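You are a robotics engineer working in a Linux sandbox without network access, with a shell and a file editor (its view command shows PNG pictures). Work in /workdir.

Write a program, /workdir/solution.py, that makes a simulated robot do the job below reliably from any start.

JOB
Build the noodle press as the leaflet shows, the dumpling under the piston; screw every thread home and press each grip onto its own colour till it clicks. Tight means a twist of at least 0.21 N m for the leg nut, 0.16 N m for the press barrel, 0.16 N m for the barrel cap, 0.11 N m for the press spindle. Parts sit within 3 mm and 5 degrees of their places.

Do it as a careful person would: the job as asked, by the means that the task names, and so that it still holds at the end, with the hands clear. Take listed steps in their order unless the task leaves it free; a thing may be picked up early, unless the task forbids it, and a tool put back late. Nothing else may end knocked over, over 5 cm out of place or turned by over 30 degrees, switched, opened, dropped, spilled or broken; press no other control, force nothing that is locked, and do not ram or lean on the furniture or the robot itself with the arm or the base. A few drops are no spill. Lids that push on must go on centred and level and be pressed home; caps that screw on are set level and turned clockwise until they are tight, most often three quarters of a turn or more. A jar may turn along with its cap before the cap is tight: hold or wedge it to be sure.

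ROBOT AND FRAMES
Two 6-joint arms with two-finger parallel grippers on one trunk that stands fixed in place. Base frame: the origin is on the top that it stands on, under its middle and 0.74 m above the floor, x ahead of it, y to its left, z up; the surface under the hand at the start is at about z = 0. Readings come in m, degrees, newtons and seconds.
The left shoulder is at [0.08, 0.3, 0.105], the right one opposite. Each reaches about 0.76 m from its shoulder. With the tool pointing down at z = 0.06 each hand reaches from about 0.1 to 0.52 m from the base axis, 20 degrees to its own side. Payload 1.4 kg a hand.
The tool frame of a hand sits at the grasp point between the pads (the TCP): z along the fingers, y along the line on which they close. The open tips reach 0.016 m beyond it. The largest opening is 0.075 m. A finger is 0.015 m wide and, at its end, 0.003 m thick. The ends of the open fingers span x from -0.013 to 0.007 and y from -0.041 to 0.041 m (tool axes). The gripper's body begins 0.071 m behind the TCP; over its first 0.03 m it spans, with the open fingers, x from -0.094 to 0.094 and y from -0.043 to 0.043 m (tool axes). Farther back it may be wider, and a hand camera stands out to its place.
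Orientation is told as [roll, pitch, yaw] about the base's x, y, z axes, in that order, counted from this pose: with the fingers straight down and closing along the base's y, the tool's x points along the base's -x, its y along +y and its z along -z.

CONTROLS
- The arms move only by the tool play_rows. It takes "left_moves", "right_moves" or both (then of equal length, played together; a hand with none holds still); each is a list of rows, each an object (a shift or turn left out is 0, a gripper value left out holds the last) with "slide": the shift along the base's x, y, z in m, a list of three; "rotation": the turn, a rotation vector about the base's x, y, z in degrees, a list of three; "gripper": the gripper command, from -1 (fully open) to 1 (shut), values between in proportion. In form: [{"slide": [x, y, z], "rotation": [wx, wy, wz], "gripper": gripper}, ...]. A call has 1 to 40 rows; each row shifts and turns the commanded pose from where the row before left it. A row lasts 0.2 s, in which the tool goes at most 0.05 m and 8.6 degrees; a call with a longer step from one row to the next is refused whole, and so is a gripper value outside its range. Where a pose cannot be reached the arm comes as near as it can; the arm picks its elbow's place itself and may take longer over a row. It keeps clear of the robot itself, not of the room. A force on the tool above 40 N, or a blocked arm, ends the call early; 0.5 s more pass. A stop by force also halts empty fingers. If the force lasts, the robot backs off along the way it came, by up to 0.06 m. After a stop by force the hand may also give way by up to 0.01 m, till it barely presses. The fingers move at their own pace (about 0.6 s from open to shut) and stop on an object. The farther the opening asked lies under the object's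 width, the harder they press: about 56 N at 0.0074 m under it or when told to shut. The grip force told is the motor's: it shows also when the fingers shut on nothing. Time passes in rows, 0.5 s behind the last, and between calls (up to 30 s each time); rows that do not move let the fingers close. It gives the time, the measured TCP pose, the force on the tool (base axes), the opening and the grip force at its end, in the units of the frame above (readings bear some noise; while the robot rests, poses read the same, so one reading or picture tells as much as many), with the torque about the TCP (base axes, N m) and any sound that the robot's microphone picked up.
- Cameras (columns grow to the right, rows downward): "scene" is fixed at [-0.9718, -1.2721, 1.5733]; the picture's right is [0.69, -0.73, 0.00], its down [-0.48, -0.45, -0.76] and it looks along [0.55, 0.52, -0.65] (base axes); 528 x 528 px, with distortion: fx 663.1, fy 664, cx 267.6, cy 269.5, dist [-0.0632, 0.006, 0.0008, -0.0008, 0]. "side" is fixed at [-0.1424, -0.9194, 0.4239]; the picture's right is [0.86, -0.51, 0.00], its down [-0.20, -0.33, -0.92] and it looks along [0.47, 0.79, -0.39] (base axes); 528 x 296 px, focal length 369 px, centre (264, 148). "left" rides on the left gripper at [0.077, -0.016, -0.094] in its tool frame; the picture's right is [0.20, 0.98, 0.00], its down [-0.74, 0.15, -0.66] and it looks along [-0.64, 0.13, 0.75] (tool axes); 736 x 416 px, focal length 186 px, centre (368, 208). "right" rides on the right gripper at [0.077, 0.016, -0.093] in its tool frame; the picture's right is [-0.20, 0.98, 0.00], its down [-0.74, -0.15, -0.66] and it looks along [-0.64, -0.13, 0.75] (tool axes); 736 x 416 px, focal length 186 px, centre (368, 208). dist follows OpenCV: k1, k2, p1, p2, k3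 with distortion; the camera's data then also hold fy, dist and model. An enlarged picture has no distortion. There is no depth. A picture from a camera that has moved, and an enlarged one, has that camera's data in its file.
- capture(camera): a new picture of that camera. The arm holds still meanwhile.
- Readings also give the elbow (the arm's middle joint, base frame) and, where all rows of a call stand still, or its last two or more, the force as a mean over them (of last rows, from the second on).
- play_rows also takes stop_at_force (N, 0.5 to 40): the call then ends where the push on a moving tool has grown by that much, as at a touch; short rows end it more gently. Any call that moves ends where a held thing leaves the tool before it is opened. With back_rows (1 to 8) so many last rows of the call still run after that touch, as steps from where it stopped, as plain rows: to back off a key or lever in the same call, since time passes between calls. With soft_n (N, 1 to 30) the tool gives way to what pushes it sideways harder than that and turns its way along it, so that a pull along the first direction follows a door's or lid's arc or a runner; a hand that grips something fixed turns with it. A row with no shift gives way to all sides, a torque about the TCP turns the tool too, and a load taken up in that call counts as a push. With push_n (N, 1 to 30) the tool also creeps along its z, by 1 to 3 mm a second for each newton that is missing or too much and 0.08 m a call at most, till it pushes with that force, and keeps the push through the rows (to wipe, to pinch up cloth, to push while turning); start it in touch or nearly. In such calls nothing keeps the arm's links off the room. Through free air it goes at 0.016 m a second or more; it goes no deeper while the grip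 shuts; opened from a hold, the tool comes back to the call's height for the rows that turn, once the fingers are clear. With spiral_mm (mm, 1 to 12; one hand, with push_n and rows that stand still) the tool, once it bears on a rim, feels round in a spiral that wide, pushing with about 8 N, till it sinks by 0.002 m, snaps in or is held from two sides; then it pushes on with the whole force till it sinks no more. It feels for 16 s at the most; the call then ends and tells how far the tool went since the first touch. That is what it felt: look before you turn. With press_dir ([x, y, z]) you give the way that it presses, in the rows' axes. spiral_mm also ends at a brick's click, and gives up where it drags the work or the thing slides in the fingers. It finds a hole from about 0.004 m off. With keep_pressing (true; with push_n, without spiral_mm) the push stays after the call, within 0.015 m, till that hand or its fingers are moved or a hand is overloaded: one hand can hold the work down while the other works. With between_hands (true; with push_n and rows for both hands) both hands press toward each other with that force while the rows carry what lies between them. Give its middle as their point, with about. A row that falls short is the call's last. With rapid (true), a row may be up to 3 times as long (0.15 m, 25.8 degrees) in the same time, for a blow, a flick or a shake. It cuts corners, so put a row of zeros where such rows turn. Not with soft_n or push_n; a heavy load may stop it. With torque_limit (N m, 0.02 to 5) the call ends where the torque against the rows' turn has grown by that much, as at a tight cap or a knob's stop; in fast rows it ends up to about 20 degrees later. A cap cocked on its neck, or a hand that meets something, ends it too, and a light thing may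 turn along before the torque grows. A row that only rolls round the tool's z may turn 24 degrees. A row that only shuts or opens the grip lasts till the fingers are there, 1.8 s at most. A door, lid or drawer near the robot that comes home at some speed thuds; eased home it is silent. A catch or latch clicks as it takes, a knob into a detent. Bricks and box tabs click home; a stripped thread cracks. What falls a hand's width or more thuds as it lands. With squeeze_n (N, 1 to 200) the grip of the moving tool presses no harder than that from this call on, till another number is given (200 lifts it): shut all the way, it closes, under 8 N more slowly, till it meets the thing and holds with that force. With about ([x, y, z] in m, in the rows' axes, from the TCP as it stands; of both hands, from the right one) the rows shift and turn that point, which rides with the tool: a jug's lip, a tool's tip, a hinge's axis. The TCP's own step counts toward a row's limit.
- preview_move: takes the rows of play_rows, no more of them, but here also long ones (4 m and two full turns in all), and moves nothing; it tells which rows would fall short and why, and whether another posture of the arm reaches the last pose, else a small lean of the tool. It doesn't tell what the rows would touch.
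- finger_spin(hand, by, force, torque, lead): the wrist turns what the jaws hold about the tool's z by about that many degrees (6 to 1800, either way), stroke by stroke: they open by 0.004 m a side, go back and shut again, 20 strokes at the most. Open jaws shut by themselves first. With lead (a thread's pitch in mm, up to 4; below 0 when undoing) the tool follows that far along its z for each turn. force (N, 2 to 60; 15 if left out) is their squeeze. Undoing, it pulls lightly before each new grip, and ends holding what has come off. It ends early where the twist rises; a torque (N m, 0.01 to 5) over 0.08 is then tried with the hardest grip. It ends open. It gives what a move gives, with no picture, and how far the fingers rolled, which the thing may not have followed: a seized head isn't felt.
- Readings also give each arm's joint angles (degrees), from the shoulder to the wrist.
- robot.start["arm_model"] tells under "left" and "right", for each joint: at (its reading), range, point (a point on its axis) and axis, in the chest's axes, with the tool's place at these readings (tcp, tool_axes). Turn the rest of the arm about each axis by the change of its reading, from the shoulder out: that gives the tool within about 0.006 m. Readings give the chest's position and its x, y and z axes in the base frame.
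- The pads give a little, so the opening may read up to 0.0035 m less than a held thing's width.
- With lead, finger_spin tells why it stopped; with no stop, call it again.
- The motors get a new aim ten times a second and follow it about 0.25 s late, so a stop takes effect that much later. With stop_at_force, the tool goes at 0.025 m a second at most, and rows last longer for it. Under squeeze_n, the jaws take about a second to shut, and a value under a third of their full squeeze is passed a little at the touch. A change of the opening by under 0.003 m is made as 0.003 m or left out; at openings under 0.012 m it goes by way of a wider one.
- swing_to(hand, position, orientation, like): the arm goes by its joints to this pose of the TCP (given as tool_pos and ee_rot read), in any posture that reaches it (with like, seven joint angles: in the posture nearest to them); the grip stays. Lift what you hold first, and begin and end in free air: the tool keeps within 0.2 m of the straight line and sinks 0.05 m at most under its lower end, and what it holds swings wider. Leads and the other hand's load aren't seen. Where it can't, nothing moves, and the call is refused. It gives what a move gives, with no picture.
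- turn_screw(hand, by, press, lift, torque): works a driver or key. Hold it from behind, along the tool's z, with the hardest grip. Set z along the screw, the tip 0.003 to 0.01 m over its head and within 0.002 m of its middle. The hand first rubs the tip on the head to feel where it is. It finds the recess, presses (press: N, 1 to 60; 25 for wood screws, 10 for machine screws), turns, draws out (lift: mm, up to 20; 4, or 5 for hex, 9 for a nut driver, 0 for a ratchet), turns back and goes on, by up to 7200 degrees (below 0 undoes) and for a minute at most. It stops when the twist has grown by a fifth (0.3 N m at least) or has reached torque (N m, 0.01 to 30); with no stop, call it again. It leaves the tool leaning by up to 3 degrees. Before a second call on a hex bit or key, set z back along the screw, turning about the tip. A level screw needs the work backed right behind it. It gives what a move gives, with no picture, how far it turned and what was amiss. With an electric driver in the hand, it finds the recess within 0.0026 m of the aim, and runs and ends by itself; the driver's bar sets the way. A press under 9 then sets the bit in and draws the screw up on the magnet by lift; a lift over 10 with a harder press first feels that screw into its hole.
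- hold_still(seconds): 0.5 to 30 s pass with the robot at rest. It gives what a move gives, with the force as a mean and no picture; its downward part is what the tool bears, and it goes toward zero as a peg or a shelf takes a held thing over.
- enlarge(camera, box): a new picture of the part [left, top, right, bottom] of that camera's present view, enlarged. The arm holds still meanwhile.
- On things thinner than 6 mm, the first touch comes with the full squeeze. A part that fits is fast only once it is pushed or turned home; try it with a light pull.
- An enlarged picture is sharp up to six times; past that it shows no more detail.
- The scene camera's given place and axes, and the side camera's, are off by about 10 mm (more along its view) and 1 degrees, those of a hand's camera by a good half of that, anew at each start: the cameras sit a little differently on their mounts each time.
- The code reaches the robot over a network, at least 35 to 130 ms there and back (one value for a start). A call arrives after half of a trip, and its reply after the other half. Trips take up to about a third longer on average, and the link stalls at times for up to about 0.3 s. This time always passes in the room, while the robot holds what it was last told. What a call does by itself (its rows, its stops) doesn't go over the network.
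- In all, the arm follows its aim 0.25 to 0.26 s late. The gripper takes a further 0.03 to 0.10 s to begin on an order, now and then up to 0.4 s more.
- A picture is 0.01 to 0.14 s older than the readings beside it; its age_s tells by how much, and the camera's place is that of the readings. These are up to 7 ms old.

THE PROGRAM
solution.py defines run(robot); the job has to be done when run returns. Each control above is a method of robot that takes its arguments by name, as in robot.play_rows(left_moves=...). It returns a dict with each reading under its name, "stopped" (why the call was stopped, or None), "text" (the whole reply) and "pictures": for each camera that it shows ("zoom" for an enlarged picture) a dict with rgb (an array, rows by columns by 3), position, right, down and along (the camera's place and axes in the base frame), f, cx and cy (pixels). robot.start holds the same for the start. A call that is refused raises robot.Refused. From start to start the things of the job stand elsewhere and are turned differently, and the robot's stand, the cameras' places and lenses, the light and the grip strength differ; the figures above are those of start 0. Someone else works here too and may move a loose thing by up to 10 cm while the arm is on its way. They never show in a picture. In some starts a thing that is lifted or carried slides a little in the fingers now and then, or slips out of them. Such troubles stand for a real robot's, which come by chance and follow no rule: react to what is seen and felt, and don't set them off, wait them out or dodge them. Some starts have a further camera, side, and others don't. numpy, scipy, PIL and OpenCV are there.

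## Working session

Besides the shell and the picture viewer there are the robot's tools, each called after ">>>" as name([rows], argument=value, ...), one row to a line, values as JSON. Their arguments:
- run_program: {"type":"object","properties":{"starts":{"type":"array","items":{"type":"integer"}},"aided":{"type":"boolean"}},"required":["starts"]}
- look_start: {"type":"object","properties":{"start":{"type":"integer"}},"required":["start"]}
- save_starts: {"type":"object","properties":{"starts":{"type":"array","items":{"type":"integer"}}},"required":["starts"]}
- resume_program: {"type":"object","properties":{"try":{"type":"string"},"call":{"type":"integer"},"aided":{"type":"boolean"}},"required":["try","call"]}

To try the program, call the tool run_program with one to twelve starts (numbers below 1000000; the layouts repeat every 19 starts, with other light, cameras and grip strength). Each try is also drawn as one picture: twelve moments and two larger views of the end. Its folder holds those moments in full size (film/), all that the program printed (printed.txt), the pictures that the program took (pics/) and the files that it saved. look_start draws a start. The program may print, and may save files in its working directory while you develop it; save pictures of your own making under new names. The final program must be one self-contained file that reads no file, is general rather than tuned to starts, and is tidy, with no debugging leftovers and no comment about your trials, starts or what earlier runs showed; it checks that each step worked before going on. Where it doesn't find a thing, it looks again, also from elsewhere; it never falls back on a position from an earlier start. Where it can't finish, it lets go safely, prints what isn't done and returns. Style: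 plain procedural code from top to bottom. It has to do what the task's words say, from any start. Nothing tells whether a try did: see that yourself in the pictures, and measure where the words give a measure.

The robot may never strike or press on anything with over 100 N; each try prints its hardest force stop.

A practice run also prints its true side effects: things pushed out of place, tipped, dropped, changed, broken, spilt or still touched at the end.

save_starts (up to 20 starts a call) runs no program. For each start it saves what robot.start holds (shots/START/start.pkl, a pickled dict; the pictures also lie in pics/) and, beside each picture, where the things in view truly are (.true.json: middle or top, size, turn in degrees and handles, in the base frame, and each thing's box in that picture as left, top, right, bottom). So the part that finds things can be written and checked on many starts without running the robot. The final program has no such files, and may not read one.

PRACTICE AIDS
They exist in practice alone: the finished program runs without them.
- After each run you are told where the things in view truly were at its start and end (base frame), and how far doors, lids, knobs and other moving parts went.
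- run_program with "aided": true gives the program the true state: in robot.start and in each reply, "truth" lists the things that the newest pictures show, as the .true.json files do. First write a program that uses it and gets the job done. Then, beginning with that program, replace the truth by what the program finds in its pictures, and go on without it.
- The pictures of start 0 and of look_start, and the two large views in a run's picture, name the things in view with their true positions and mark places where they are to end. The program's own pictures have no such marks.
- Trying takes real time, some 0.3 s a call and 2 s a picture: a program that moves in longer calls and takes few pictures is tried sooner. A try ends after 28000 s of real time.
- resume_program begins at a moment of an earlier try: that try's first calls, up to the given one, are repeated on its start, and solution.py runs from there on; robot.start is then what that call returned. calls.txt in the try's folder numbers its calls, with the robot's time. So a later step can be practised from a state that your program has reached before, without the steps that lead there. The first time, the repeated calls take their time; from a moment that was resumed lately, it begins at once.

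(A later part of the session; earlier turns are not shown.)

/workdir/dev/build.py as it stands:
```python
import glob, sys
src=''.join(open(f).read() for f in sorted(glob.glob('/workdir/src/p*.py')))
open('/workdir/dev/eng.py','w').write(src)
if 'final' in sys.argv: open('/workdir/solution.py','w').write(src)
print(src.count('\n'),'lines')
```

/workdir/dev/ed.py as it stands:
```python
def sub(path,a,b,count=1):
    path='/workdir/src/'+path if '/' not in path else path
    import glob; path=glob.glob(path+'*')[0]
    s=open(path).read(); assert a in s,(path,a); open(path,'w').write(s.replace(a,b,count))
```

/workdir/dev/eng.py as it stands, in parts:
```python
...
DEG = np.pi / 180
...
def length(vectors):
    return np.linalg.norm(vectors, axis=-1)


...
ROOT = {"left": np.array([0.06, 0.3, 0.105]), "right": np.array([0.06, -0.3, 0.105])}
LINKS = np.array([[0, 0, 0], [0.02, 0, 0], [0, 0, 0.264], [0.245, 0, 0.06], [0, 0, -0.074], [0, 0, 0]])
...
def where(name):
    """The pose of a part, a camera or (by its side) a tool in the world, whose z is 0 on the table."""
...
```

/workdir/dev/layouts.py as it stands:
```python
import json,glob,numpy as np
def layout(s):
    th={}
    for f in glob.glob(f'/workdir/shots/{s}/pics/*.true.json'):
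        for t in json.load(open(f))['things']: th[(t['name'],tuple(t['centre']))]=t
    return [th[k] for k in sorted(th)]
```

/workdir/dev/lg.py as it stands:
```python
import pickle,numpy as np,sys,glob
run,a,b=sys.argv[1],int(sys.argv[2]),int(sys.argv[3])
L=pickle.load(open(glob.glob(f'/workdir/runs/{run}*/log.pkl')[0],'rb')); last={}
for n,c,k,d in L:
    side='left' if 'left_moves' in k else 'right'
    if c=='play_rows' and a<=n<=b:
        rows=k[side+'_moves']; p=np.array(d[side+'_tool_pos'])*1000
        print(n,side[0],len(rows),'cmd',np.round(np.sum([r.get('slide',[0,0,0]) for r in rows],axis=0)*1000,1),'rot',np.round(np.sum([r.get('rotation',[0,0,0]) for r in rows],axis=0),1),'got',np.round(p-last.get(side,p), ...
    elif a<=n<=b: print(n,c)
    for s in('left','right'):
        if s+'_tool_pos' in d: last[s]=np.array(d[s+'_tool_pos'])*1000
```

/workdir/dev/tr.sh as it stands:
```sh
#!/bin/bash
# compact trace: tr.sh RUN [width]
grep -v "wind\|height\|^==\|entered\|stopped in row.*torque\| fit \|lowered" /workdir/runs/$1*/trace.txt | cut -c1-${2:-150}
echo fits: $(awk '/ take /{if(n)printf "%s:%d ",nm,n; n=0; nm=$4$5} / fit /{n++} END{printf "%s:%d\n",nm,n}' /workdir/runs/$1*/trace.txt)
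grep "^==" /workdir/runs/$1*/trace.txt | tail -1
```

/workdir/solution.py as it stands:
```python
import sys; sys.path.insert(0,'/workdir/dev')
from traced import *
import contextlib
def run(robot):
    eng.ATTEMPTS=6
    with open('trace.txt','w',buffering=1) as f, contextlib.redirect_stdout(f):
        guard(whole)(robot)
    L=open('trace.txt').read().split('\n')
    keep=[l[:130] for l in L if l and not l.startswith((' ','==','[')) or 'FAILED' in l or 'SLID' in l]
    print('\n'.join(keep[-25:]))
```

```bash
cd /workdir; grep -n "take barrel" -A45 runs/096_start11/trace.txt | cut -c1-200 | head -80; tail -5 runs/096_start11/matches.txt; python dev/lg.py 096_start11 572 584 j | cut -c1-220
```

```text
172:[573 t897] take barrel right cost 3.37 placing 0.93 tilt 38 [ 0.414  0.196 -0.   ]
173-Traceback (most recent call last):
174-  File "/workdir/dev/eng.py", line 2627, in install
175-    side = put_in(name, holder, seats)
176-  File "/workdir/dev/eng.py", line 2557, in put_in
177-    side, seat = bring(name, holder, seats)
178-                 ~~~~~^^^^^^^^^^^^^^^^^^^^^
179-  File "/workdir/dev/eng.py", line 2504, in bring
180-    take(name, plan)
181-    ~~~~^^^^^^^^^^^^
182-  File "/workdir/dev/traced.py", line 10, in g
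183-    r=f(*a,**k)
184-  File "/workdir/dev/eng.py", line 1967, in take
185-    note_squared(side, name, grasp)
186-    ~~~~~~~~~~~~^^^^^^^^^^^^^^^^^^^
187-  File "/workdir/dev/eng.py", line 1905, in note_squared
188-    constrain(name, side, inverse(grasp), np.array([0.1, 0.3 * MM, 0.1, flat, 1, flat]), grasp @ pose(PAD))
189-    ~~~~~~~~~^^^^^^^^^^^^^^^^^^^^^^^^^^^^^^^^^^^^^^^^^^^^^^^^^^^^^^^^^^^^^^^^^^^^^^^^^^^^^^^^^^^^^^^^^^^^^^
190-  File "/workdir/dev/eng.py", line 542, in constrain
191-    miss = twist_of(inverse(where(name) @ at) @ where(reference) @ wanted @ at)
192-  File "/workdir/dev/eng.py", line 68, in twist_of
193-    return np.concatenate([frame[..., :3, 3], turn_vector(frame[..., :3, :3])], axis=-1)
194-                                              ~~~~~~~~~~~^^^^^^^^^^^^^^^^^^^^
195-  File "/workdir/dev/eng.py", line 29, in turn_vector
196-    return Rotation.from_matrix(axes).as_rotvec()
197-           ~~~~~~~~~~~~~~~~~~~~^^^^^^
198-  File "scipy/spatial/transform/_rotation.pyx", line 1159, in scipy.spatial.transform._rotation.Rotation.from_matrix
200-    u, s, vh = gufunc(a, signature=signature)
201-               ~~~~~~^^^^^^^^^^^^^^^^^^^^^^^^
203-    raise LinAlgError("SVD did not converge")
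204-numpy.linalg.LinAlgError: SVD did not converge
205-barrel: SVD did not converge
206-Traceback (most recent call last):
207-  File "/workdir/dev/eng.py", line 2614, in install
208-    recover()
209-    ~~~~~~~^^
210-  File "/workdir/dev/eng.py", line 2603, in recover
211-    withdraw(side)
212-    ~~~~~~~~^^^^^^
213-  File "/workdir/dev/eng.py", line 2031, in withdraw
214-    slide_to(side, raised(0.015) @ where(side), 0.3)
215-    ~~~~~~~~^^^^^^^^^^^^^^^^^^^^^^^^^^^^^^^^^^^^^^^^
216-  File "/workdir/dev/eng.py", line 972, in slide_to
217-    return play(side, joints_for(side, between(where(side), tool, np.linspace(0, 1, 13)[1:])), pace, **options)
[573] plate 0.76 die 0.92 base 0.95 nut 1 0.54
[576] barrel 0.85
[577] barrel 0.77
[580] barrel 0.81
[583] barrel 0.86
572 r 4 cmd [-13.   -1.6  40.4] rot [0.1 0.5 0.8] got [-10.6  -2.1  39.7] F [0.1, -0.2, -1.4] gap 0.0646  {} [ 6  5  0 92 72 89 -5]
573 enlarge
574 r 1 cmd [0 0 0] rot [0 0 0] got [-0.5  0.3  0.5] F [0.4, 0.2, -2.5] gap 0.0686  {'squeeze_n': 200} [ 6  5  0 92 72 89 -5]
575 r 12 cmd [ 35.1 421.4 -62.6] rot [ 12.1 -19.4  39.7] got [ 33.3 417.  -61.6] F [-3.7, -3.9, -1.0] gap 0.0686  {} [54 44  0 56 46 90  2]
576 capture
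577 enlarge
578 r 3 cmd [-3.4 -3.1 -3. ] rot [-1.1  1.1  2.9] got [ 0.   1.4 -1.1] F [-1.7, -1.8, -1.0] gap 0.0686  {} [54 44  0 55 47 89  1]
579 r 6 cmd [ 20.9  30.3 -47.9] rot [-0.3 -0.4 -0.5] got [ 18.5  29.7 -47.9] F [-4.8, -6.0, -0.8] gap 0.0686  {} [54 57  0 43 46 90  1]
580 enlarge
581 r 4 cmd [ 2.   6.4 -5.8] rot [0.6 0.2 1.3] got [ 3.1  5.4 -6. ] F [-4.4, -6.6, -1.2] gap 0.0686  {} [54 59  0 40 47 89  0]
582 r 1 cmd [0 0 0] rot [0 0 0] got [-0.4  0.3  0. ] F [-5.3, -7.1, -0.2] gap 0.0546  {'squeeze_n': 200} [54 59  0 40 47 89  0]
583 enlarge
584 r 4 cmd [ 0.2 -0.5 25.4] rot [-0.2  0.  -0.5] got [-1.8 -3.1 22.6] F [0.2, -0.3, -2.2] gap 0.0546  {} [54 62  0 28 57 89  0]
```

```bash
cd /workdir; cat src/p3_belief.py
```

```text
# ---------------------------------------------------------------- what is believed

SLOTS = 36
DRIFT = np.array([0.45 * MM] * 3 + [0.1 * DEG] * 3)
FIXED = np.full(6, 1e-6)
belief = {"value": {}, "parent": {}, "slot": {}, "cover": np.zeros((6 * SLOTS, 6 * SLOTS))}
parts = {}
arms = {side: {} for side in SIDES}


def spread(sideways, upward, tilt, yaw):
    """Standard deviations of a pose along and about its own axes, given in mm and degrees."""
    return np.array([sideways * MM, sideways * MM, upward * MM, tilt * DEG, tilt * DEG, yaw * DEG])


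def slot(name):
    first = 6 * belief["slot"].setdefault(name, len(belief["slot"]))
    return slice(first, first + 6)


def believe(name, value, deviations, parent=None):
    """Sets a pose, or six numbers, afresh."""
    belief["value"][name], belief["parent"][name] = value, parent
    cover, own = belief["cover"], slot(name)
    cover[own, :] = cover[:, own] = 0
    cover[own, own] = np.diag(np.square(deviations))


def doubt(name, deviations, at=np.eye(4)):
    """Allows for a part having moved by about so much along and about the axes of a frame that is given in its own."""
    belief["cover"][slot(name), slot(name)] += adjoint(at) @ np.diag(np.square(deviations)) @ adjoint(at).T


def loosen(name, deviations):
    """The same along the axes of what holds the part: in a hand it swings about the pads, on the table about its middle."""
    holder, frame = belief["parent"][name], inverse(belief["value"][name])
    doubt(name, deviations, frame @ pose(PAD) if holder in SIDES else pose(parts[name]["middle"] * (holder is None), frame[:3, :3]))


def turn_round(name):
    """Swaps the two ends of a part, or of the spindle's bar."""
    span = 70.4 * MM if kind_of(name) == "leg" else 2 * parts[name]["middle"][2]
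    flip = spin(2, np.pi) if name == "spindle" else raised(span) @ DOWNWARD
    change = np.eye(6 * SLOTS)
    change[slot(name), slot(name)] = adjoint(inverse(flip))
    belief["value"][name], belief["cover"] = belief["value"][name] @ flip, change @ belief["cover"] @ change.T


def doubt_arm(side):
    """Forgets an arm's calibration, but for its joints' offsets as a first guess."""
    unknown = {
        "root": (pose(ROOT[side]), spread(8, 6, 0.6, 1)),
        "offsets": (belief["value"].get(side + " offsets", np.zeros(6)) * [0, 0, 0, 1, 1, 0], np.array([1, 1, 1.5, 3, 3, 3]) * DEG),
        "sag": (np.array([0, 0.05, 0.05, 0.4, 0.4, 0]) * DEG, np.array([0, 0.06, 0.08, 0.3, 0.3, 0.3]) * DEG),
        "play": (np.zeros(6), np.array([0.05, 0.1, 0.1, 0.1, 0.1, 0.1]) * DEG),
        "drift": (np.eye(4), DRIFT),
        "camera": (camera_mount(side), spread(4, 4, 0.5, 0.5)),
    }
    for key, (value, deviations) in unknown.items():
        believe(f"{side} {key}", value, deviations, side if key == "camera" else None)


def note_joints(side, joints):
    """The part of the arm's error that no model explains is renewed as the arm moves."""
    arm, own = arms[side], slot(side + " drift")
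    step = joints - arm.get("joints", joints)
    kept = np.exp(-length(step) / 0.7)
    belief["value"][side + " drift"] = nudge(kept * twist_of(belief["value"][side + " drift"]))
    belief["cover"][own, :] *= kept
    belief["cover"][:, own] *= kept
    doubt(side + " drift", DRIFT * np.sqrt(1 - kept**2))
    arm["joints"], arm["slack"] = joints, np.clip(arm.get("slack", 0) + step / (0.15 * DEG), -1, 1)


def error_terms(side, joints):
    torques = gravity_torques(joints)
    loaded = np.where([0, 1, 1, 1, 1, 0], np.tanh(torques / 0.05), arms[side]["slack"])
    return {"offsets": np.ones(6), "sag": torques, "play": loaded}


def joint_errors(side, joints):
    return sum(belief["value"][f"{side} {key}"] * term for key, term in error_terms(side, joints).items())


def true_chain(side, joints):
    """Where the links and the tool truly are when the joints read so."""
    frames = belief["value"][side + " root"] @ chain(joints + joint_errors(side, joints))
    frames[..., 6, :, :] = frames[..., 6, :, :] @ belief["value"][side + " drift"]
    return frames


def joints_for(side, tool, roughly=False):
    """The joint readings at which the tool is truly at these poses."""
    value = belief["value"]
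    joints = solve_chain(inverse(value[side + " root"]) @ tool @ inverse(value[side + " drift"]))
    errors = value[side + " offsets"] if roughly else joint_errors(side, joints - value[side + " offsets"])
    return np.where(joints[..., :1] * np.sign(ROOT[side][1]) < 140 * DEG, joints - errors, np.nan)


def where(name):
    """The pose of a part, a camera or (by its side) a tool in the world, whose z is 0 on the table."""
    if name is None:
        return np.eye(4)
    if name in SIDES:
        return true_chain(name, arms[name]["joints"])[6]
    return where(belief["parent"][name]) @ belief["value"][name]


def sensitivity(name):
    """How that pose moves in the world with each number of the belief."""
    result = np.zeros((6, 6 * SLOTS))
    if name in SIDES:
        joints = arms[name]["joints"]
        frames = true_chain(name, joints)
        axes = np.array([adjoint(frame)[:, 3 + axis] for frame, axis in zip(frames, JOINT_AXIS)]).T
        for key, term in error_terms(name, joints).items():
            result[:, slot(f"{name} {key}")] = axes * term
        result[:, slot(name + " root")] = adjoint(belief["value"][name + " root"])
        result[:, slot(name + " drift")] = adjoint(frames[6])
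    elif name is not None:
        result = sensitivity(belief["parent"][name])
        result[:, slot(name)] = adjoint(where(name))
    return result


def relative_sensitivity(name, reference):
    return adjoint(inverse(where(name))) @ (sensitivity(name) - sensitivity(reference))


def deviations_of(name, reference=None):
    rows = relative_sensitivity(name, reference)
    return np.sqrt(np.abs(np.diag(rows @ belief["cover"] @ rows.T)))


def absorb(rows, root, found, left_over):
    """Takes in that a pose, whose spread was root @ root.T, is at root @ found with a spread left over."""
    gain = np.linalg.solve(root, rows @ belief["cover"]).T
    belief["cover"] -= gain @ (np.eye(len(found)) - left_over) @ gain.T
    change = gain @ found
    for name, value in belief["value"].items():
        belief["value"][name] = value + change[slot(name)] if value.ndim == 1 else value @ nudge(change[slot(name)])


def constrain(name, reference, wanted, deviations, at=np.eye(4)):
    """Takes in that a part has this pose in the reference's frame, give or take deviations at a frame of the part."""
    rows = adjoint(inverse(at)) @ relative_sensitivity(name, reference)
    root = np.linalg.cholesky(rows @ belief["cover"] @ rows.T + np.diag(np.square(deviations)))
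    miss = twist_of(inverse(where(name) @ at) @ where(reference) @ wanted @ at)
    absorb(rows, root, np.linalg.solve(root, miss), np.zeros((6, 6)))


def attach(name, parent):
    """From now on the part moves with this parent."""
    change = np.eye(6 * SLOTS)
    change[slot(name)] = relative_sensitivity(name, parent)
    belief["value"][name], belief["parent"][name] = inverse(where(parent)) @ where(name), parent
    belief["cover"] = change @ belief["cover"] @ change.T


def kind_of(name):
    return name.rstrip(" 123")


def add_part(name, frame, deviations, parent=None):
    parts[name] = SHAPES[kind_of(name)]
    believe(name, frame, deviations, parent)


def middle_of(name):
    return apply(where(name), parts[name]["middle"])


def arm_balls(side, joints, gap, links=(0, 1, 2, 3)):
    frames = true_chain(side, joints)
    balls = [moved_balls(frames[..., 6, :, :], hand_balls(gap))]
    return np.concatenate(balls + [moved_balls(frames[..., link, :, :], ARM_BALLS[link]) for link in links], axis=-2)
```

```bash
cd /workdir; grep -n "solve_chain\|isnan\|nan" src/*.py; cat src/p6_finding.py
```

```text
src/p1_arm.py:118:def solve_chain(tool):
src/p1_arm.py:129:    span = np.where((span > 0.08) & (span < upper + fore - 0.004), span, np.nan)
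src/p1_arm.py:137:    return np.nan_to_num(np.minimum(joints - JOINT_LOW, JOINT_HIGH - joints).min(axis=-1), nan=-9.0)
src/p3_belief.py:97:    joints = solve_chain(inverse(value[side + " root"]) @ tool @ inverse(value[side + " drift"]))
src/p3_belief.py:99:    return np.where(joints[..., :1] * np.sign(ROOT[side][1]) < 140 * DEG, joints - errors, np.nan)
src/p5_motion.py:25:        note_joints(side, solve_chain(read_tool(reply, side)))
src/p5_motion.py:106:    if np.isnan(joints).any():


# ---------------------------------------------------------------- looking and finding

LOOSE_PARTS = ("rack", "plate", "dish", "barrel", "cap", "die", "piston", "dumpling",
               "nut 1", "nut 2", "nut 3", "red grip", "green grip")
TIPS = {  # by how many degrees a part is tipped as it usually rests on the table, and as it may after a fall
    "dish": (0, 180), "leg": (90, 0), "plate": (0, 180), "nut": (0, 90, 180), "die": (0, 90, 180), "barrel": (0, 98, 180),
    "dumpling": (0, 90), "piston": (0, 90, 129), "cap": (0, 180), "spindle": (90, -90),
    "red grip": (90, 0, 180), "green grip": (90, 0, 180)}
FIRST_LOOKS = ((38, 0.24, 0.21, 14, 0), (0, 0.24, 0.21, 14, 0), (60, 0.19, 0.17, 6, 15), (20, 0.33, 0.2, 16, 50))
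WIDE = {"f": 186, "centre": np.array([367.5, 207.5]), "size": np.array([736, 416])}
BOTH_WAYS = np.vstack([np.eye(3), -np.eye(3)])
LEAFLET_PLACES = np.stack(np.meshgrid(np.arange(0.42, 0.66, 0.008), np.arange(-0.5, 0.5, 0.008), 0), axis=-1).reshape(-1, 3)


def photograph(side):
    shot = order("capture", camera=side)["pictures"][side]
    if "table" not in arms[side]:
        arms[side]["table"] = table_colour(side, shot)
    return prepare(side, shot)


def close_up(side, points, margin=1.25):
    """An enlarged picture that holds these world points; None where they are out of view."""
    seen = apply(inverse(where(side + " camera")), points)
    pixels = np.clip(pixels_of(WIDE, seen[seen[:, 2] > 0.02]), -40, WIDE["size"] + 40)
    if not inside(WIDE, pixels).any():
        return None
    low, high = pixels.min(axis=0), pixels.max(axis=0)
    half = WIDE["size"] / 2 * np.clip(margin * ((high - low) / WIDE["size"]).max(), 1 / 6, 0.9)
    centre = np.clip((low + high) / 2, half, WIDE["size"] - half)
    box = [int(value) for value in np.r_[centre - half, centre + half]]
    return prepare(side, order("enlarge", camera=side, box=box)["pictures"]["zoom"])


def corners_of(name):
    return apply(where(name), parts[name]["corners"])


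def ground_under(side, f, centre, pixels, height=0.0):
    """Where the rays through these pixels meet a level plane; far away for those that don't."""
    camera = where(side + " camera")
    rays = np.concatenate([(pixels - centre) / f, np.ones(pixels.shape[:-1] + (1,))], axis=-1) @ camera[:3, :3].T
    return camera[:3, 3] + rays * (camera[2, 3] - height) / np.maximum(-rays[..., 2:], 0.05)


def in_work_area(points):
    return (points[..., 0] > -0.1) & (points[..., 0] < 0.68) & (np.abs(points[..., 1]) < 0.8)


def coarse_pixels(rgb):
    rows, columns = np.mgrid[2:rgb.shape[0]:4, 2:rgb.shape[1]:4]
    return np.dstack([columns, rows])


def table_colour(side, shot):
    pixels = coarse_pixels(shot["rgb"]).reshape(-1, 2)
    ground = ground_under(side, shot["f"], np.array([shot["cx"], shot["cy"]]), pixels)
    colours = hues(shot["rgb"])[pixels[:, 1], pixels[:, 0]]
    colours = colours[(ground[:, 0] > 0.1) & (ground[:, 0] < 0.45) & (np.abs(ground[:, 1]) < 0.45)]
    return np.median(colours[colours[:, 2] > np.percentile(colours[:, 2], 90) - 0.6], axis=0)


def open_view(picture, skip=()):
    """The pixels that show neither the robot nor a known part."""
    side, pixels = picture["side"], coarse_pixels(picture["rgb"])
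    ground = ground_under(side, picture["f"], picture["centre"], pixels.reshape(-1, 2), -0.002)
    eye = where(side + " camera")[:3, 3]
    covered = hidden_by_robot(side, eye, ground) | hidden_by_parts(eye, ground, skip)
    covered = cv2.resize(covered.reshape(pixels.shape[:2]).astype(np.uint8), picture["size"], interpolation=cv2.INTER_NEAREST)
    return cv2.dilate(covered, np.ones((5, 5))) == 0


def silhouette(model, frame, picture):
    mask = np.zeros(picture["size"][::-1], np.uint8)
    seen = inverse(where(picture["side"] + " camera")) @ frame
    for hull in model["hulls"]:
        pixels = np.clip(pixels_of(picture, apply(seen, hull)), -4000, 4000)
        cv2.fillConvexPoly(mask, cv2.convexHull((pixels * 4).astype(np.int32)), 1, shift=2)
    return mask


def on_table(name, turned_so):
    """The pose in which a part that is turned so touches the table, with its middle over the origin."""
    model = SHAPES[kind_of(name)]
    frame = turned_so @ pose(-model["middle"])
    return raised(-apply(frame, model["corners"])[:, 2].min()) @ frame


def resting_poses(name, fallen):
    """The ways in which a part can lie on the table, each with the angle by which it is tipped."""
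    repeats, poses = SHAPES[kind_of(name)]["repeats"], []
    for tip in TIPS.get(kind_of(name), (0,))[:None if fallen else 1]:
        period = 360 if tip % 180 else 360 / repeats if repeats else 1
        poses += [(tip, spin(2, yaw * DEG) @ on_table(name, spin(0, tip * DEG))) for yaw in np.arange(0, period, 15)]
    return poses


def match_blob(name, picture, blob, view, fallen):
    """For each way that the part can rest: how well its outline can cover a blob of pixels, and at which pose."""
    model, side = SHAPES[kind_of(name)], picture["side"]
    moments = cv2.moments(blob, True)
    middle = np.array([moments["m10"], moments["m01"]]) / moments["m00"]
    best = {}
    for tip, frame in resting_poses(name, fallen):
        height = apply(frame, model["middle"])[2]
        ground = ground_under(side, picture["f"], picture["centre"], middle, height)
        frame, overlap = pose(ground - height * UP) @ frame, 0.0
        for _ in range(3):
            drawn = silhouette(model, frame, picture) & view
            own = cv2.moments(drawn, True)
            if not 0.4 < own["m00"] / moments["m00"] < 3:
                break
            shared = cv2.countNonZero(drawn & blob)
            overlap = shared / (own["m00"] + moments["m00"] - shared)
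            if overlap > best.get(tip, [0])[0]:
                best[tip] = overlap, frame, tip
            own_middle = np.array([own["m10"], own["m01"]]) / own["m00"]
            frame = pose(ground - ground_under(side, picture["f"], picture["centre"], own_middle, height)) @ frame
    return list(best.values())


def blobs_of(picture, colour, view):
    mask = picture["masks"]["warm" if colour == "red" else colour].astype(np.uint8) & view
    mask = cv2.morphologyEx(cv2.morphologyEx(mask, cv2.MORPH_CLOSE, np.ones((3, 3))), cv2.MORPH_OPEN, np.ones((3, 3)))
    for contour in cv2.findContours(mask, cv2.RETR_EXTERNAL, cv2.CHAIN_APPROX_SIMPLE)[0]:
        ground = ground_under(picture["side"], picture["f"], picture["centre"], contour[:, 0].mean(axis=0), 0.015)
        near = length(ground - where(picture["side"] + " camera")[:3, 3]) < 0.6
        if cv2.contourArea(contour) > 25 and near and in_work_area(ground) and ("leaflet" in parts or ground[0] < 0.44):
            blob = cv2.drawContours(np.zeros_like(mask), [contour], 0, 1, -1) & view
            if picture["masks"][colour][blob > 0].mean() > 0.4:
                yield blob


def shows_colour(name, frame, picture):
    """Whether a fair share of what the part would cover at this pose has its colour."""
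    masks = picture["masks"]
    pale = masks["white"] & ~masks["dark"] if name == "dumpling" else ~(masks["warm"] | masks["green"])
    covered = (masks | {"pale": pale})[parts[name]["colour"]][silhouette(parts[name], frame, picture) > 0]
    return covered.sum() > (0.4 if name == "dumpling" else 0.2) * len(covered)


def try_part(name, frame, picture, unevenness=0):
    """Fits a part that is not yet known, starting at a guessed pose, and leaves the belief as it was."""
    before = belief["cover"].copy()
    add_part(name, frame, FIXED)
    sideways = 3 + 40 * parts[name]["radius"] + deviations_of(name, picture["side"] + " camera")[:3].max() / MM
    uneven = np.maximum(unevenness, (1.5, 5) if name == "dumpling" else (0.05, 0.05))
    loosen(name, spread(sideways, *uneven, 7))
    result = best_fit(name, picture, 2)
    fitted, eye = frame @ nudge(result["change"]) if result else frame, where(picture["side"] + " camera")[:3, 3]
    hidden = name != "base" and hidden_by_parts(eye, apply(fitted, [parts[name]["middle"]]), [name])[0]
    if hidden or not shows_colour(name, fitted, picture):
        result = None
    result = result and result | {"name": name, "frame": frame, "loosened": belief["cover"]}
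    del parts[name]
    belief["cover"] = before
    return result


def adopt(results):
    """Takes in the best of the tried parts if it matches well enough."""
    best = max(filter(None, results), key=lambda result: result["match"], default=None)
    if not best or best["match"] < 0.55 or best["extent"] < 250:
        return False
    add_part(best["name"], best["frame"], FIXED)
    belief["cover"] = best["loosened"]
    absorb(*best["update"])
    return True


def spot_parts(picture, wanted, fallen=False):
    """Looks for these parts by colour and outline, and takes in those that a close-up bears out."""
    side = picture["side"]
    for colour in ("dark", "brown", "red", "brass", "green", "pale"):
        missing = [name for name in wanted if name not in parts and SHAPES[kind_of(name)]["colour"] == colour]
        view = open_view(picture).astype(np.uint8) if missing else None
        for blob in blobs_of(picture, colour, view) if missing else ():
            names = {kind_of(name): name for name in missing[::-1] if name not in parts}.values()
            guesses = [(name, *rest) for name in names for rest in match_blob(name, picture, blob, view, fallen) if rest[0] > 0.45]
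            if not guesses:
                continue
            name, _, frame, _ = max(guesses, key=lambda guess: guess[1])
            zoomed = close_up(side, apply(frame, SHAPES[kind_of(name)]["corners"]), 1.5) or picture
            results = []
            for name, _, frame, tip in guesses:
                middle = pose(apply(frame, SHAPES[kind_of(name)]["middle"]))
                for yaw in (0, np.pi) if tip % 180 or name == "rack" else (0,):
                    results.append(try_part(name, middle @ spin(2, yaw) @ inverse(middle) @ frame, zoomed, 6 * fallen))
            adopt(results)


def vote_for_leaflet(picture):
    """The leaflet stands where a sheet of its size is full of lines and has bare surroundings."""
    across, up = np.meshgrid(np.linspace(-0.235, 0.235, 17), np.linspace(-0.07, 1.07, 11))
    on_sheet = ((np.abs(across) < 0.21) & (up > 0) & (up < 1)).ravel()
    sheet = np.dstack([np.where(up > 0, 0.157, 0.3) * up, across, 0.266 * np.maximum(up, 0)]).reshape(-1, 3)
    seen = apply(inverse(where(picture["side"] + " camera")), LEAFLET_PLACES[:, None] + sheet)
    pixels = pixels_of(picture, seen)
    spots = spots_of(picture, pixels)
    busy = picture["distances"].min(axis=0)[spots] < 0.011 * picture["f"] / seen[..., 2]
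    shown = inside(picture, pixels) & open_view(picture)[spots]
    rig["votes"] = rig.get("votes", 0) + (shown * np.where(on_sheet, busy - 0.5, 0.4 - 1.2 * busy)).sum(axis=1)


def place_leaflet():
    if "leaflet" not in parts and np.max(rig.get("votes", 0)) > 100:
        add_part("leaflet", pose(LEAFLET_PLACES[np.argmax(rig["votes"])]), spread(6, 1, 0.5, 1))


def fill_rack(picture):
    """Finds the legs and the spindle in the rack, whichever way round the rack and the spindle's bar stand."""
    if "rack" not in parts or "spindle" in parts or rig.get("rack filled"):
        return
    zoomed = close_up(picture["side"], np.vstack([corners_of("rack"), corners_of("rack") + 0.08 * UP]), 1.1) or picture
    rack = belief["value"]["rack"]
    guesses = [(way, way @ pose([0, RACK_SLOTS[3] * MM, 6 * MM]) @ bar)
               for way in rack @ spin(2, np.array([0, np.pi])) for bar in spin(2, np.array([0, np.pi]))]
    scores = [pin_colours(zoomed, spindle) for _, spindle in guesses]
    if max(scores) > 1.0:
        way, spindle = guesses[np.argmax(scores)]
        believe("rack", way, spread(2, 0.05, 0.05, 1))
        add_part("spindle", inverse(way) @ spindle, spread(1, 0.2, 1, 2), "rack")
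        for number, y in enumerate(RACK_SLOTS[:3], 1):
            add_part(f"leg {number}", pose([0, y * MM, 6 * MM]), spread(1, 0.2, 0.3, 2), "rack")
        rig["rack filled"] = True
        track_all(zoomed, ["rack"])


def pin_colours(picture, spindle):
    """From 0 to 2: how much red and green shows where a spindle at this pose has its red and its green pin."""
    total = 0.0
    for colour, x in PIN_X.items():
        seen = apply(inverse(where(picture["side"] + " camera")) @ spindle, np.array([(x, 0, z) for z in range(62, 78)]) * MM)
        pixels = pixels_of(picture, seen)
        off = cv2.distanceTransform((~picture["masks"][colour]).astype(np.uint8), cv2.DIST_L2, 3)[spots_of(picture, pixels)]
        total += np.mean(inside(picture, pixels) & (off < 4 * MM * picture["f"] / seen[:, 2]))
    return total


def note_mat(picture):
    """Keeps the green places on the table in mind, so as to set nothing down on the mat."""
    pixels = coarse_pixels(picture["rgb"])[picture["masks"]["green"][2::4, 2::4] & open_view(picture)[2::4, 2::4]]
    ground = ground_under(picture["side"], picture["f"], picture["centre"], pixels)
    near = length(ground - where(picture["side"] + " camera")[:3, 3]) < 0.55
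    rig["mat"] = np.unique(np.vstack([rig["mat"], ground[near].round(2)]), axis=0)


def look_round(side, wanted, fallen=False):
    """One wide picture: corrects the belief and looks for what is missing."""
    picture = photograph(side)
    for name, match in track_all(picture).items():
        if match is not None and belief["parent"][name] is None and name not in ("base", "rack", "leaflet"):
            rig["misses"][name] = rig["misses"].get(name, 0) + 1 if match < 0.3 else 0
            if rig["misses"][name] > 1:
                rig["misses"][name] = 0
                lose(name)
    if "leaflet" not in parts:
        vote_for_leaflet(picture)
        place_leaflet()
    spot_parts(picture, wanted, fallen)
    fill_rack(picture)
    note_mat(picture)
    return picture


def posture(side, swing, reach, height, tilt, roll):
    """Joint readings for a tool swung inward, reaching out, tilted outward and rolled inward by so much."""
    inward = -DEG if side == "left" else DEG
    tool = pose(ROOT[side] * [1, 1, 0]) @ spin(2, swing * inward) @ pose([reach, 0, height])
    return joints_for(side, tool @ spin(1, -tilt * DEG) @ spin(2, roll * inward) @ DOWNWARD)


def park(side):
    """Swings an arm out of the other's way."""
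    home = posture(side, -60, 0.22, 0.24, 22, 0)
    return length(arms[side]["joints"] - home) < 6 * DEG or travel(side, home)


def viewpoints(side, target, distances, elevations=(35, 85)):
    """Joint readings, with room around the arm, at which its camera sees the target clear of its fingers."""
    def some(low, high):
        return chance.uniform(low, high, 5000)

    eyes = pose(target) @ spin(2, some(-np.pi, np.pi)) @ spin(1, (90 - some(*elevations)) * DEG) @ raised(some(*distances))
    cameras = eyes @ DOWNWARD @ spin(2, some(-np.pi, np.pi)) @ spin(0, -some(14, 28) * DEG) @ spin(1, some(-20, 20) * DEG)
    joints = joints_for(side, cameras @ inverse(belief["value"][side + " camera"]))
    joints = joints[joint_room(joints) > 4 * DEG][:300]
    return joints[room_at(side, joints) > TRAVEL_ROOM + 0.007]


def glimpse_base(side):
    """Takes the base for the dark blob that fits it best, as a rough first guess."""
    picture = photograph(side)
    view = open_view(picture, rig["done"]).astype(np.uint8)
    guesses = [rest[:2] for blob in blobs_of(picture, "dark", view) if blob.sum() > 1500
               for rest in match_blob("base", picture, blob, view, False)]
    overlap, frame = max(guesses, key=lambda guess: guess[0], default=(0, None))
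    return frame if overlap > 0.6 else None


def find_base():
    """Looks about until it has the base in a close view, and tells which arm saw it."""
    for view in FIRST_LOOKS:
        for side in SIDES:
            park(OTHER[side])
            rough = glimpse_base(side) if travel(side, posture(side, *view)) else None
            if rough is None:
                continue
            side = "left" if rough[1, 3] > 0 else "right"
            park(OTHER[side])
            choices = viewpoints(side, rough[:3, 3], (0.24, 0.32), (50, 85))
            if not len(choices) or not travel(side, choices[np.argmin(length(choices[:, 4:]))]):
                continue
            rough = glimpse_base(side)
            if rough is not None:
                picture = close_up(side, apply(rough, SHAPES["base"]["corners"]), 1.3)
                rough = pose(rough[:3, 3]) @ spin(2, heading(rig["last seen"].get("base", rough)))
                if adopt([try_part("base", rough @ spin(2, yaw * DEG), picture) for yaw in range(-54, 60, 12)]):
                    return side
    raise Trouble("the base was not found")


def calibrate(side):
    """Learns an arm's errors by looking at the base from postures that differ as much as they can."""
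    park(OTHER[side])
    choices = np.vstack([viewpoints(side, middle_of("base"), (0.2, 0.42), (30, 85)) for _ in range(2)])
    choices = choices[(np.abs(choices[:, 4]) < 45 * DEG) & (np.abs(choices[:, 5]) < 95 * DEG)]
    seen = []
    for number in range(8):
        if not len(choices):
            break
        if number:
            apart = length(choices[:, None] - np.array(seen)).min(axis=1)
            index = np.argmin(np.abs(apart - 0.3 * number))
        else:
            index = np.argmin(length(choices - arms[side]["joints"]) if "table" in arms[side] else length(choices[:, 4:]))
        seen.append(choices[index])
        if travel(side, choices[index]):
            wide = photograph(side)
            zoomed = close_up(side, corners_of("base"), 1.2) or wide
            for picture in (wide, zoomed):
                if number == 0:
                    doubt_arm(side)
                    doubt("base", spread(40, 0, 0, 4) * (not arms[OTHER[side]].get("calibrated")))
                track("base", picture)
            vote_for_leaflet(wide)
    arms[side]["calibrated"] = True


def well_seen(side, joints, cells):
    """Which places on the table the camera sees near, steeply and clear of the fingers at these joint readings."""
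    cameras = true_chain(side, joints)[..., 6, :, :] @ belief["value"][side + " camera"]
    seen = apply(inverse(cameras), cells)
    pixels = pixels_of(WIDE, seen)
    clear = inside(WIDE, pixels, 25) & (pixels[..., 1] < 165 + 0.5 * np.maximum(np.abs(pixels[..., 0] - 368) - 110, 0))
    return clear * np.clip((cameras[..., 2:3, 3] / length(seen) - 0.45) / 0.25, 0, 1)


def explore(wanted, centre, reach, views, fallen=False):
    """Looks over the table, first within that reach of the centre, till all the wanted parts are found."""
    cells = np.stack(np.meshgrid(np.arange(-0.04, 0.66, 0.04), np.arange(-0.76, 0.78, 0.04), 0), axis=-1).reshape(-1, 3)
    worth = 1 / (1 + (length(cells - centre) / reach) ** 6)
    if "leaflet" in parts:
        worth *= distance_to(parts["leaflet"], apply(inverse(where("leaflet")), cells + 0.01 * UP)) > 0
    side = "left" if centre[1] > 0 else "right"
    for _ in range(views):
        if all(name in parts for name in wanted):
            return True
        crowd = (length(cells[:, None] - cells) < 0.12) @ worth * chance.uniform(0.7, 1, len(cells))
        target = cells[np.argmax(crowd * worth * np.where((cells[:, 1] > 0) == (side == "left"), 2, 1))]
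        if abs(target[1]) > 0.06 or chance.random() < 0.3:
            side = "left" if target[1] > 0 else "right"
        park(OTHER[side])
        choices = viewpoints(side, target, (0.2, 0.4), (40, 88))
        if len(choices):
            gains = well_seen(side, choices, cells) @ worth / (1 + 0.3 * length(choices - arms[side]["joints"]))
            if travel(side, choices[np.argmax(gains)]):
                look_round(side, [name for name in wanted if fallen or name in LOOSE_PARTS], fallen)
                eye = where(side + " camera")[:3, 3]
                worth *= 1 - 0.8 * well_seen(side, arms[side]["joints"], cells) * ~hidden_by_parts(eye, cells)
        worth[length(cells - target) < 0.06] *= 0.5
    return all(name in parts for name in wanted)


def ledges(centre):
    """The places round the centre, on and close beside the known things, where a fallen part may have come to lie."""
    steps = np.arange(-0.16, 0.16, 0.004)
    points = np.stack(np.meshgrid(steps, steps, np.arange(0, 0.12, 0.002)), axis=-1) + centre * [1, 1, 0]
    room = np.full(points.shape[:3], 9.0)
    for name, model in parts.items():
        near = length(points - middle_of(name)) < model["radius"] + 0.03
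        room[near] = np.minimum(room[near], distance_to(model, apply(inverse(where(name)), points[near])))
    solid_here = room < 1.3 * MM
    solid_here[..., 0] = room[..., :8].min(axis=-1) < 0.03
    covered = np.any([solid_here[..., above:above - 9] for above in range(1, 9)], axis=0)
    return points[:, :, :-9][solid_here[..., :-9] & ~covered]


def strange_edges(picture):
    """The picture without the edges that the robot and the known parts account for."""
    known = (~open_view(picture, parts)).astype(np.uint8)
    for name in [name for name in parts if parts[name]["edges"]]:
        samples, seen = visible_edges(name, picture)[0], inverse(where(picture["side"] + " camera")) @ where(name)
        ends = [pixels_of(picture, apply(seen, samples[:, :3] + share * samples[:, 3:])) for share in (-0.5, 0.5)]
        cv2.polylines(known, list(np.stack(ends, axis=1).round().astype(np.int32)), False, 1, 5)
    return picture | {"distances": edge_maps(picture["edges"] & (known == 0), picture["angle"])}


def likely_rests(name, picture, spots):
    """The poses at these spots in which the part would account for most of the picture's strange edges."""
    model, camera, strange = SHAPES[kind_of(name)], where(picture["side"] + " camera"), strange_edges(picture)
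    off_colour, guesses = colour_distances(picture, name), []
    for _, rest in resting_poses(name, True):
        seen = inverse(camera) @ pose(spots.mean(axis=0)) @ rest
        samples = outline(model, inverse(seen)[:3, 3])[0]
        samples = samples[~behind_part(model, inverse(seen)[:3, 3], samples[:, :3])]
        samples = samples[::1 + len(samples) // 80]
        _, normals, spacing, scale, _ = project_edges(picture, seen, samples)
        pixels = pixels_of(picture, apply(inverse(camera), apply(rest, samples[:, :3]) + spots[:, None]))
        misses = edge_distances(strange, pixels, normals, off_colour) / scale / (1.2 * MM + 0.02 * model["radius"])
        scores = 1 / (1 + misses**2) @ spacing / spacing.sum()
        guesses.append((scores.max(), pose(spots[scores.argmax()]) @ rest))
    return sorted(guesses, key=lambda guess: -guess[0])[:4]


def comb(name, centre, views):
    """Looks for a fallen part by its edges alone, on and between the known things; tells whether it was found."""
    spots, side = ledges(centre), "left" if centre[1] > 0 else "right"
    tiles = np.unique((spots / 0.08).round(), axis=0, return_inverse=True)[1].ravel()
    tiles = [spots[tiles == number] for number in np.unique(tiles)]
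    tiles.sort(key=lambda tile: length(tile.mean(axis=0) - centre))
    park(OTHER[side])
    for view in range(views if tiles else 0):
        choices = viewpoints(side, spots.mean(axis=0), (0.18, 0.3), (35, 60) if view % 2 else (60, 88))
        if not len(choices) or not travel(side, choices[np.argmax(well_seen(side, choices, spots[::40]).sum(axis=1))]):
            continue
        look_round(side, [name], True)
        for tile in tiles:
            if name not in parts and well_seen(side, arms[side]["joints"], tile).mean() > 0.2:
                picture = close_up(side, np.vstack([tile + way * SHAPES[kind_of(name)]["radius"] for way in BOTH_WAYS]), 1)
                guesses = likely_rests(name, picture, tile)
                adopt([try_part(name, frame, picture, 9) for score, frame in guesses if score > 0.45])
        if name in parts:
            return True
    return False


def wake(robot):
    """Takes the first readings and lifts both hands above everything that stands on the table."""
    rig.update({"robot": robot, "floor": 0.1, "unrest": 0.0, "done": [], "mat": np.zeros((0, 3)),
                "misses": {}, "last seen": {}, "last rest": {}, "base astray": False})
    for side in SIDES:
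        doubt_arm(side)
    note_reading(robot.start)
    add_part("pole", pose(-ROOT["left"]), FIXED, "left root")
    for number, side in enumerate(SIDES, 1):
        add_part(f"mount {number}", raised(-ROOT[side][2]), FIXED, side + " root")
    for side in SIDES:
        start_afresh(side)
        swing = arms[side]["joints"][0] / DEG * (-1 if side == "left" else 1)
        play(side, joint_line(arms[side]["joints"], posture(side, swing, 0.3, 0.2, 15, 0))[1:])


def take_stock():
    """Calibrates both arms and finds every part."""
    side = find_base()
    calibrate(side)
    calibrate(OTHER[side])
    place_leaflet()
    explore(LOOSE_PARTS + ("spindle",), middle_of("base") + [0.05, 0, 0], 0.45, 40)
    rig["floor"] = 0.0
```

```bash
cd /workdir; PYTHONPATH=dev python - <<'E'
from ed import sub
sub('p1','''    """The joint angles for tool poses seen from the arm's root; NaN where they are too far."""''','''    """The joint angles for tool poses seen from the arm's root; the arm is stretched toward those that are too far."""''')
sub('p1','''    upper, fore, span = LINKS[2, 2], length(LINKS[3]), np.hypot(out, up)
    span = np.where((span > 0.08) & (span < upper + fore - 0.004), span, np.nan)
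''','''    upper, fore = LINKS[2, 2], length(LINKS[3])
    span = np.clip(np.hypot(out, up), 0.05, upper + fore - 1e-6)
''')
sub('p1','JOINT_LOW = np.array([-170, -86, -86, -176, -72, -116]) * DEG','JOINT_LOW = np.array([-170, -86, -55, -176, -72, -116]) * DEG')
sub('p3','''    """The joint readings at which the tool is truly at these poses."""''','''    """The joint readings at which the tool is truly at these poses; NaN where they are far out of reach."""''')
sub('p3','''    return np.where(joints[..., :1] * np.sign(ROOT[side][1]) < 140 * DEG, joints - errors, np.nan)''','''    swing, elbow = joints[..., :1] * np.sign(ROOT[side][1]) / DEG, joints[..., 2:3] / DEG
    return np.where((swing < 140) & (elbow > -68) & (elbow < 86), joints - errors, np.nan)''')
E
python dev/build.py; cd dev; (timeout 570 python plantest.py plain 0,1,2,3,4,5,6,7,8,9 > /tmp/g1.txt 2>&1 &) ; timeout 570 python plantest.py plain 10,11,12,13,14,15,16,17,18 > /tmp/g2.txt 2>&1; sleep 8; cat /tmp/g1.txt /tmp/g2.txt | grep -v " grip None OK" | cut -c1-150
```

```text
2674 lines
0 dumpling None OK [0.48 0.15] gap 51 1s ['l c0.3/-0.1 t8', 'down 0', 'r c1.1/1.1 t23']
missing green grip
missing green grip
missing green grip
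missing green grip
4 barrel None OK [0.56 0.19] gap 42 0s ['l c1.7/0.4 t23', 'down 0', 'r c0.9/0.5 t15']
4 dumpling None OK [0.55 0.29] gap 189 1s ['l c0.7/-0.0 t15', 'down 0', 'r c1.1/1.0 t23']
missing green grip
5 dish None OK [0.41 0.27] gap 33 0s ['l c0.5/0.3 t33', 'down 0', 'r c0.9/0.4 t33']
5 barrel None OK [0.59 0.18] gap 90 0s ['l c2.0/0.5 t30', 'down 0', 'r c0.8/0.5 t15']
missing green grip
6 leg 3 None OK [ 0.48 -0.11] gap 0 0s ['r c1.1/0.3 t15', 'down 0', 'l c0.6/0.3 t8']
missing green grip
missing green grip
missing green grip
9 barrel None OK [0.41 0.26] gap 173 0s ['l c0.6/0.2 t8', 'down 0', 'r c0.9/0.5 t15']
missing nut 3
missing green grip
12 barrel None OK [0.59 0.14] gap 40 0s ['l c2.1/0.5 t30', 'down 0', 'r c0.9/0.5 t15']
missing green grip
13 nut 3 None OK [ 0.46 -0.22] gap 60 0s ['r c0.6/0.3 t8', 'down 0', 'l c1.4/1.1 t23']
missing green grip
missing green grip
missing nut 3
16 barrel None OK [0.65 0.05] gap 51 2s ['l c3.9/0.8 t45', 'down 0', 'r c0.9/0.5 t15']
missing green grip
17 barrel None OK [0.54 0.13] gap 94 0s ['l c1.6/0.4 t23', 'down 0', 'r c0.9/0.5 t15']
missing green grip
missing green grip
```

```bash
cd /workdir; dev/tr.sh 096_start15 170 | grep -v "comb \|way round\|nip" | tail -62
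```

```text
[445 t675] DONE nut 2 []
[447 t676] take nut 3 left cost 0.49 placing 0.26 tilt 0 [ 0.066  0.162 -0.   ]
   [506 t806] tighten nut 3 [1.0, -13.0, 137.0, -90.0]
   [526 t834] tightened True twist 0.53 F[-6 -3 -7] T0.53 g26.8 [1.0, -13.0, 137.0, -90.0]
[529 t838] DONE nut 3 []
[529 t838] take die left cost 0.72 placing 0.59 tilt 8 [ 0.302 -0.025  0.   ]
[559 t874] DONE die []
[559 t874] take barrel left cost 1.41 placing 0.44 tilt 15 [0.388 0.65  0.   ]
   [602 t959] tighten barrel [1.0, -13.0, 108.0, -90.0]
   [607 t966] tightened True twist 0.61 F[-7 -2 -1] T0.61 g53.8 [1.0, -13.0, 99.0, -90.0]
[610 t971] DONE barrel []
[612 t972] take dumpling left cost 1.11 placing 0.96 tilt 23 [0.188 0.397 0.001]
   [650 t1015] looked from elsewhere dumpling 1.00 []
[650 t1015] DONE dumpling []
[652 t1017] take piston left cost 0.89 placing 0.70 tilt 15 [0.135 0.173 0.   ]
   [669] TROUBLE in order: it slipped out of the hand
piston: it slipped out of the hand
[671 t1039] find piston
   [674 t1041] looked from elsewhere piston 0.89 []
[674 t1041] found piston [0.123 0.181 0.   ] lean 0 []
[676 t1042] take piston left cost 1.37 placing 0.86 tilt 15 [0.123 0.181 0.   ]
[715 t1086] DONE piston []
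[718 t1088] take cap left cost 1.80 placing 1.07 tilt 30 [ 0.029 -0.133  0.   ]
   [775 t1190] tighten cap [1.0, 123.0, 99.0, -90.0]
   [778 t1194] tightened True twist 0.79 F[-6 -4  0] T0.78 g60.1 [1.0, 122.0, 99.0, -90.0]
[781 t1198] DONE cap []
[781 t1198] take spindle left cost 2.43 placing 0.83 tilt 38 [ 0.455 -0.079  0.006]
   [792 t1211] SLID spindle 0.73 [ 3.1 -0.6  1.1 -5.8 -1.7 -3.7]
   [793] TROUBLE in order: it slipped out of the hand
spindle: it slipped out of the hand
[795 t1216] find spindle
   [799 t1226] looked from elsewhere spindle 0.90 []
[799 t1226] found spindle [ 0.449 -0.077  0.006] lean 7 []
[799 t1226] take spindle left cost 2.88 placing 0.97 tilt 45 [ 0.449 -0.077  0.006]
   [829 t1266] pull True [ 1.1 -0.2  0.2 -0.3] F[ 1 -1  3] T0.02 g15.6 [([0.335, 0.25, 0.018], -90.0, 0, [0.0, 0.036])]
   [959 t1517] tighten spindle [14.0, 122.0, 99.0, -90.0]
   [964 t1523] tightened True twist 0.72 F[-2 -2  2] T0.72 g16.9 [14.0, 122.0, 99.0, -90.0]
[966 t1526] DONE spindle []
[966 t1526] take red grip left cost 2.74 placing 0.24 tilt 60 [ 0.285 -0.218  0.01 ]
   [1006 t1573] pinch red grip right [14.0, 122.0, 99.0, -90.0] []
   [1015] heard: snap
   [1015 t1592] tighten spindle [14.0, 122.0, 99.0, -90.0]
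   [1017 t1594] tightened True twist 0.56 F[-3 -8  0] T0.25 g36.4 [14.0, 122.0, 99.0, -90.0]
[1020 t1596] DONE red grip []
[1026 t1605] take green grip left cost 2.61 placing 2.06 tilt 105 [0.09  0.004 0.01 ]
[1047 t1632] set down green grip
   [1049] TROUBLE in order: it slipped out of the hand
green grip: it slipped out of the hand
[1051 t1639] find green grip
   [1054 t1641] looked from elsewhere green grip 0.00 []
[1063 t1648] found green grip [0.157 0.105 0.011] lean 90 []
[1074 t1664] take green grip left cost 1.73 placing 0.93 tilt 90 [0.157 0.105 0.011]
[1096 t1688] set down green grip
[1107 t1710] take green grip left cost 1.39 placing 0.17 tilt 60 [0.074 0.541 0.01 ]
   [1156 t1770] pinch green grip left [14.0, 122.0, 99.0, -90.0] []
   [1165] heard: snap
   [1165 t1787] tighten spindle [14.0, 122.0, 99.0, -90.0]
   [1167 t1790] tightened True twist 0.40 F[-7  2 -4] T0.27 g36.4 [14.0, 122.0, 99.0, -90.0]
[1171 t1794] DONE green grip []
The press is built.
fits: dishleft:4 leg1:1 leg2:7 leg3:3 plateleft:1 nut1:1 nut2:3 nut3:1 dieleft:2 barrelleft:2 dumplingleft:1 pistonleft:1 capleft:2 spindleleft:2 redgrip:1 greengrip:5
== [1172] end  sim 1798 real 2074 (waiting 1933)
```

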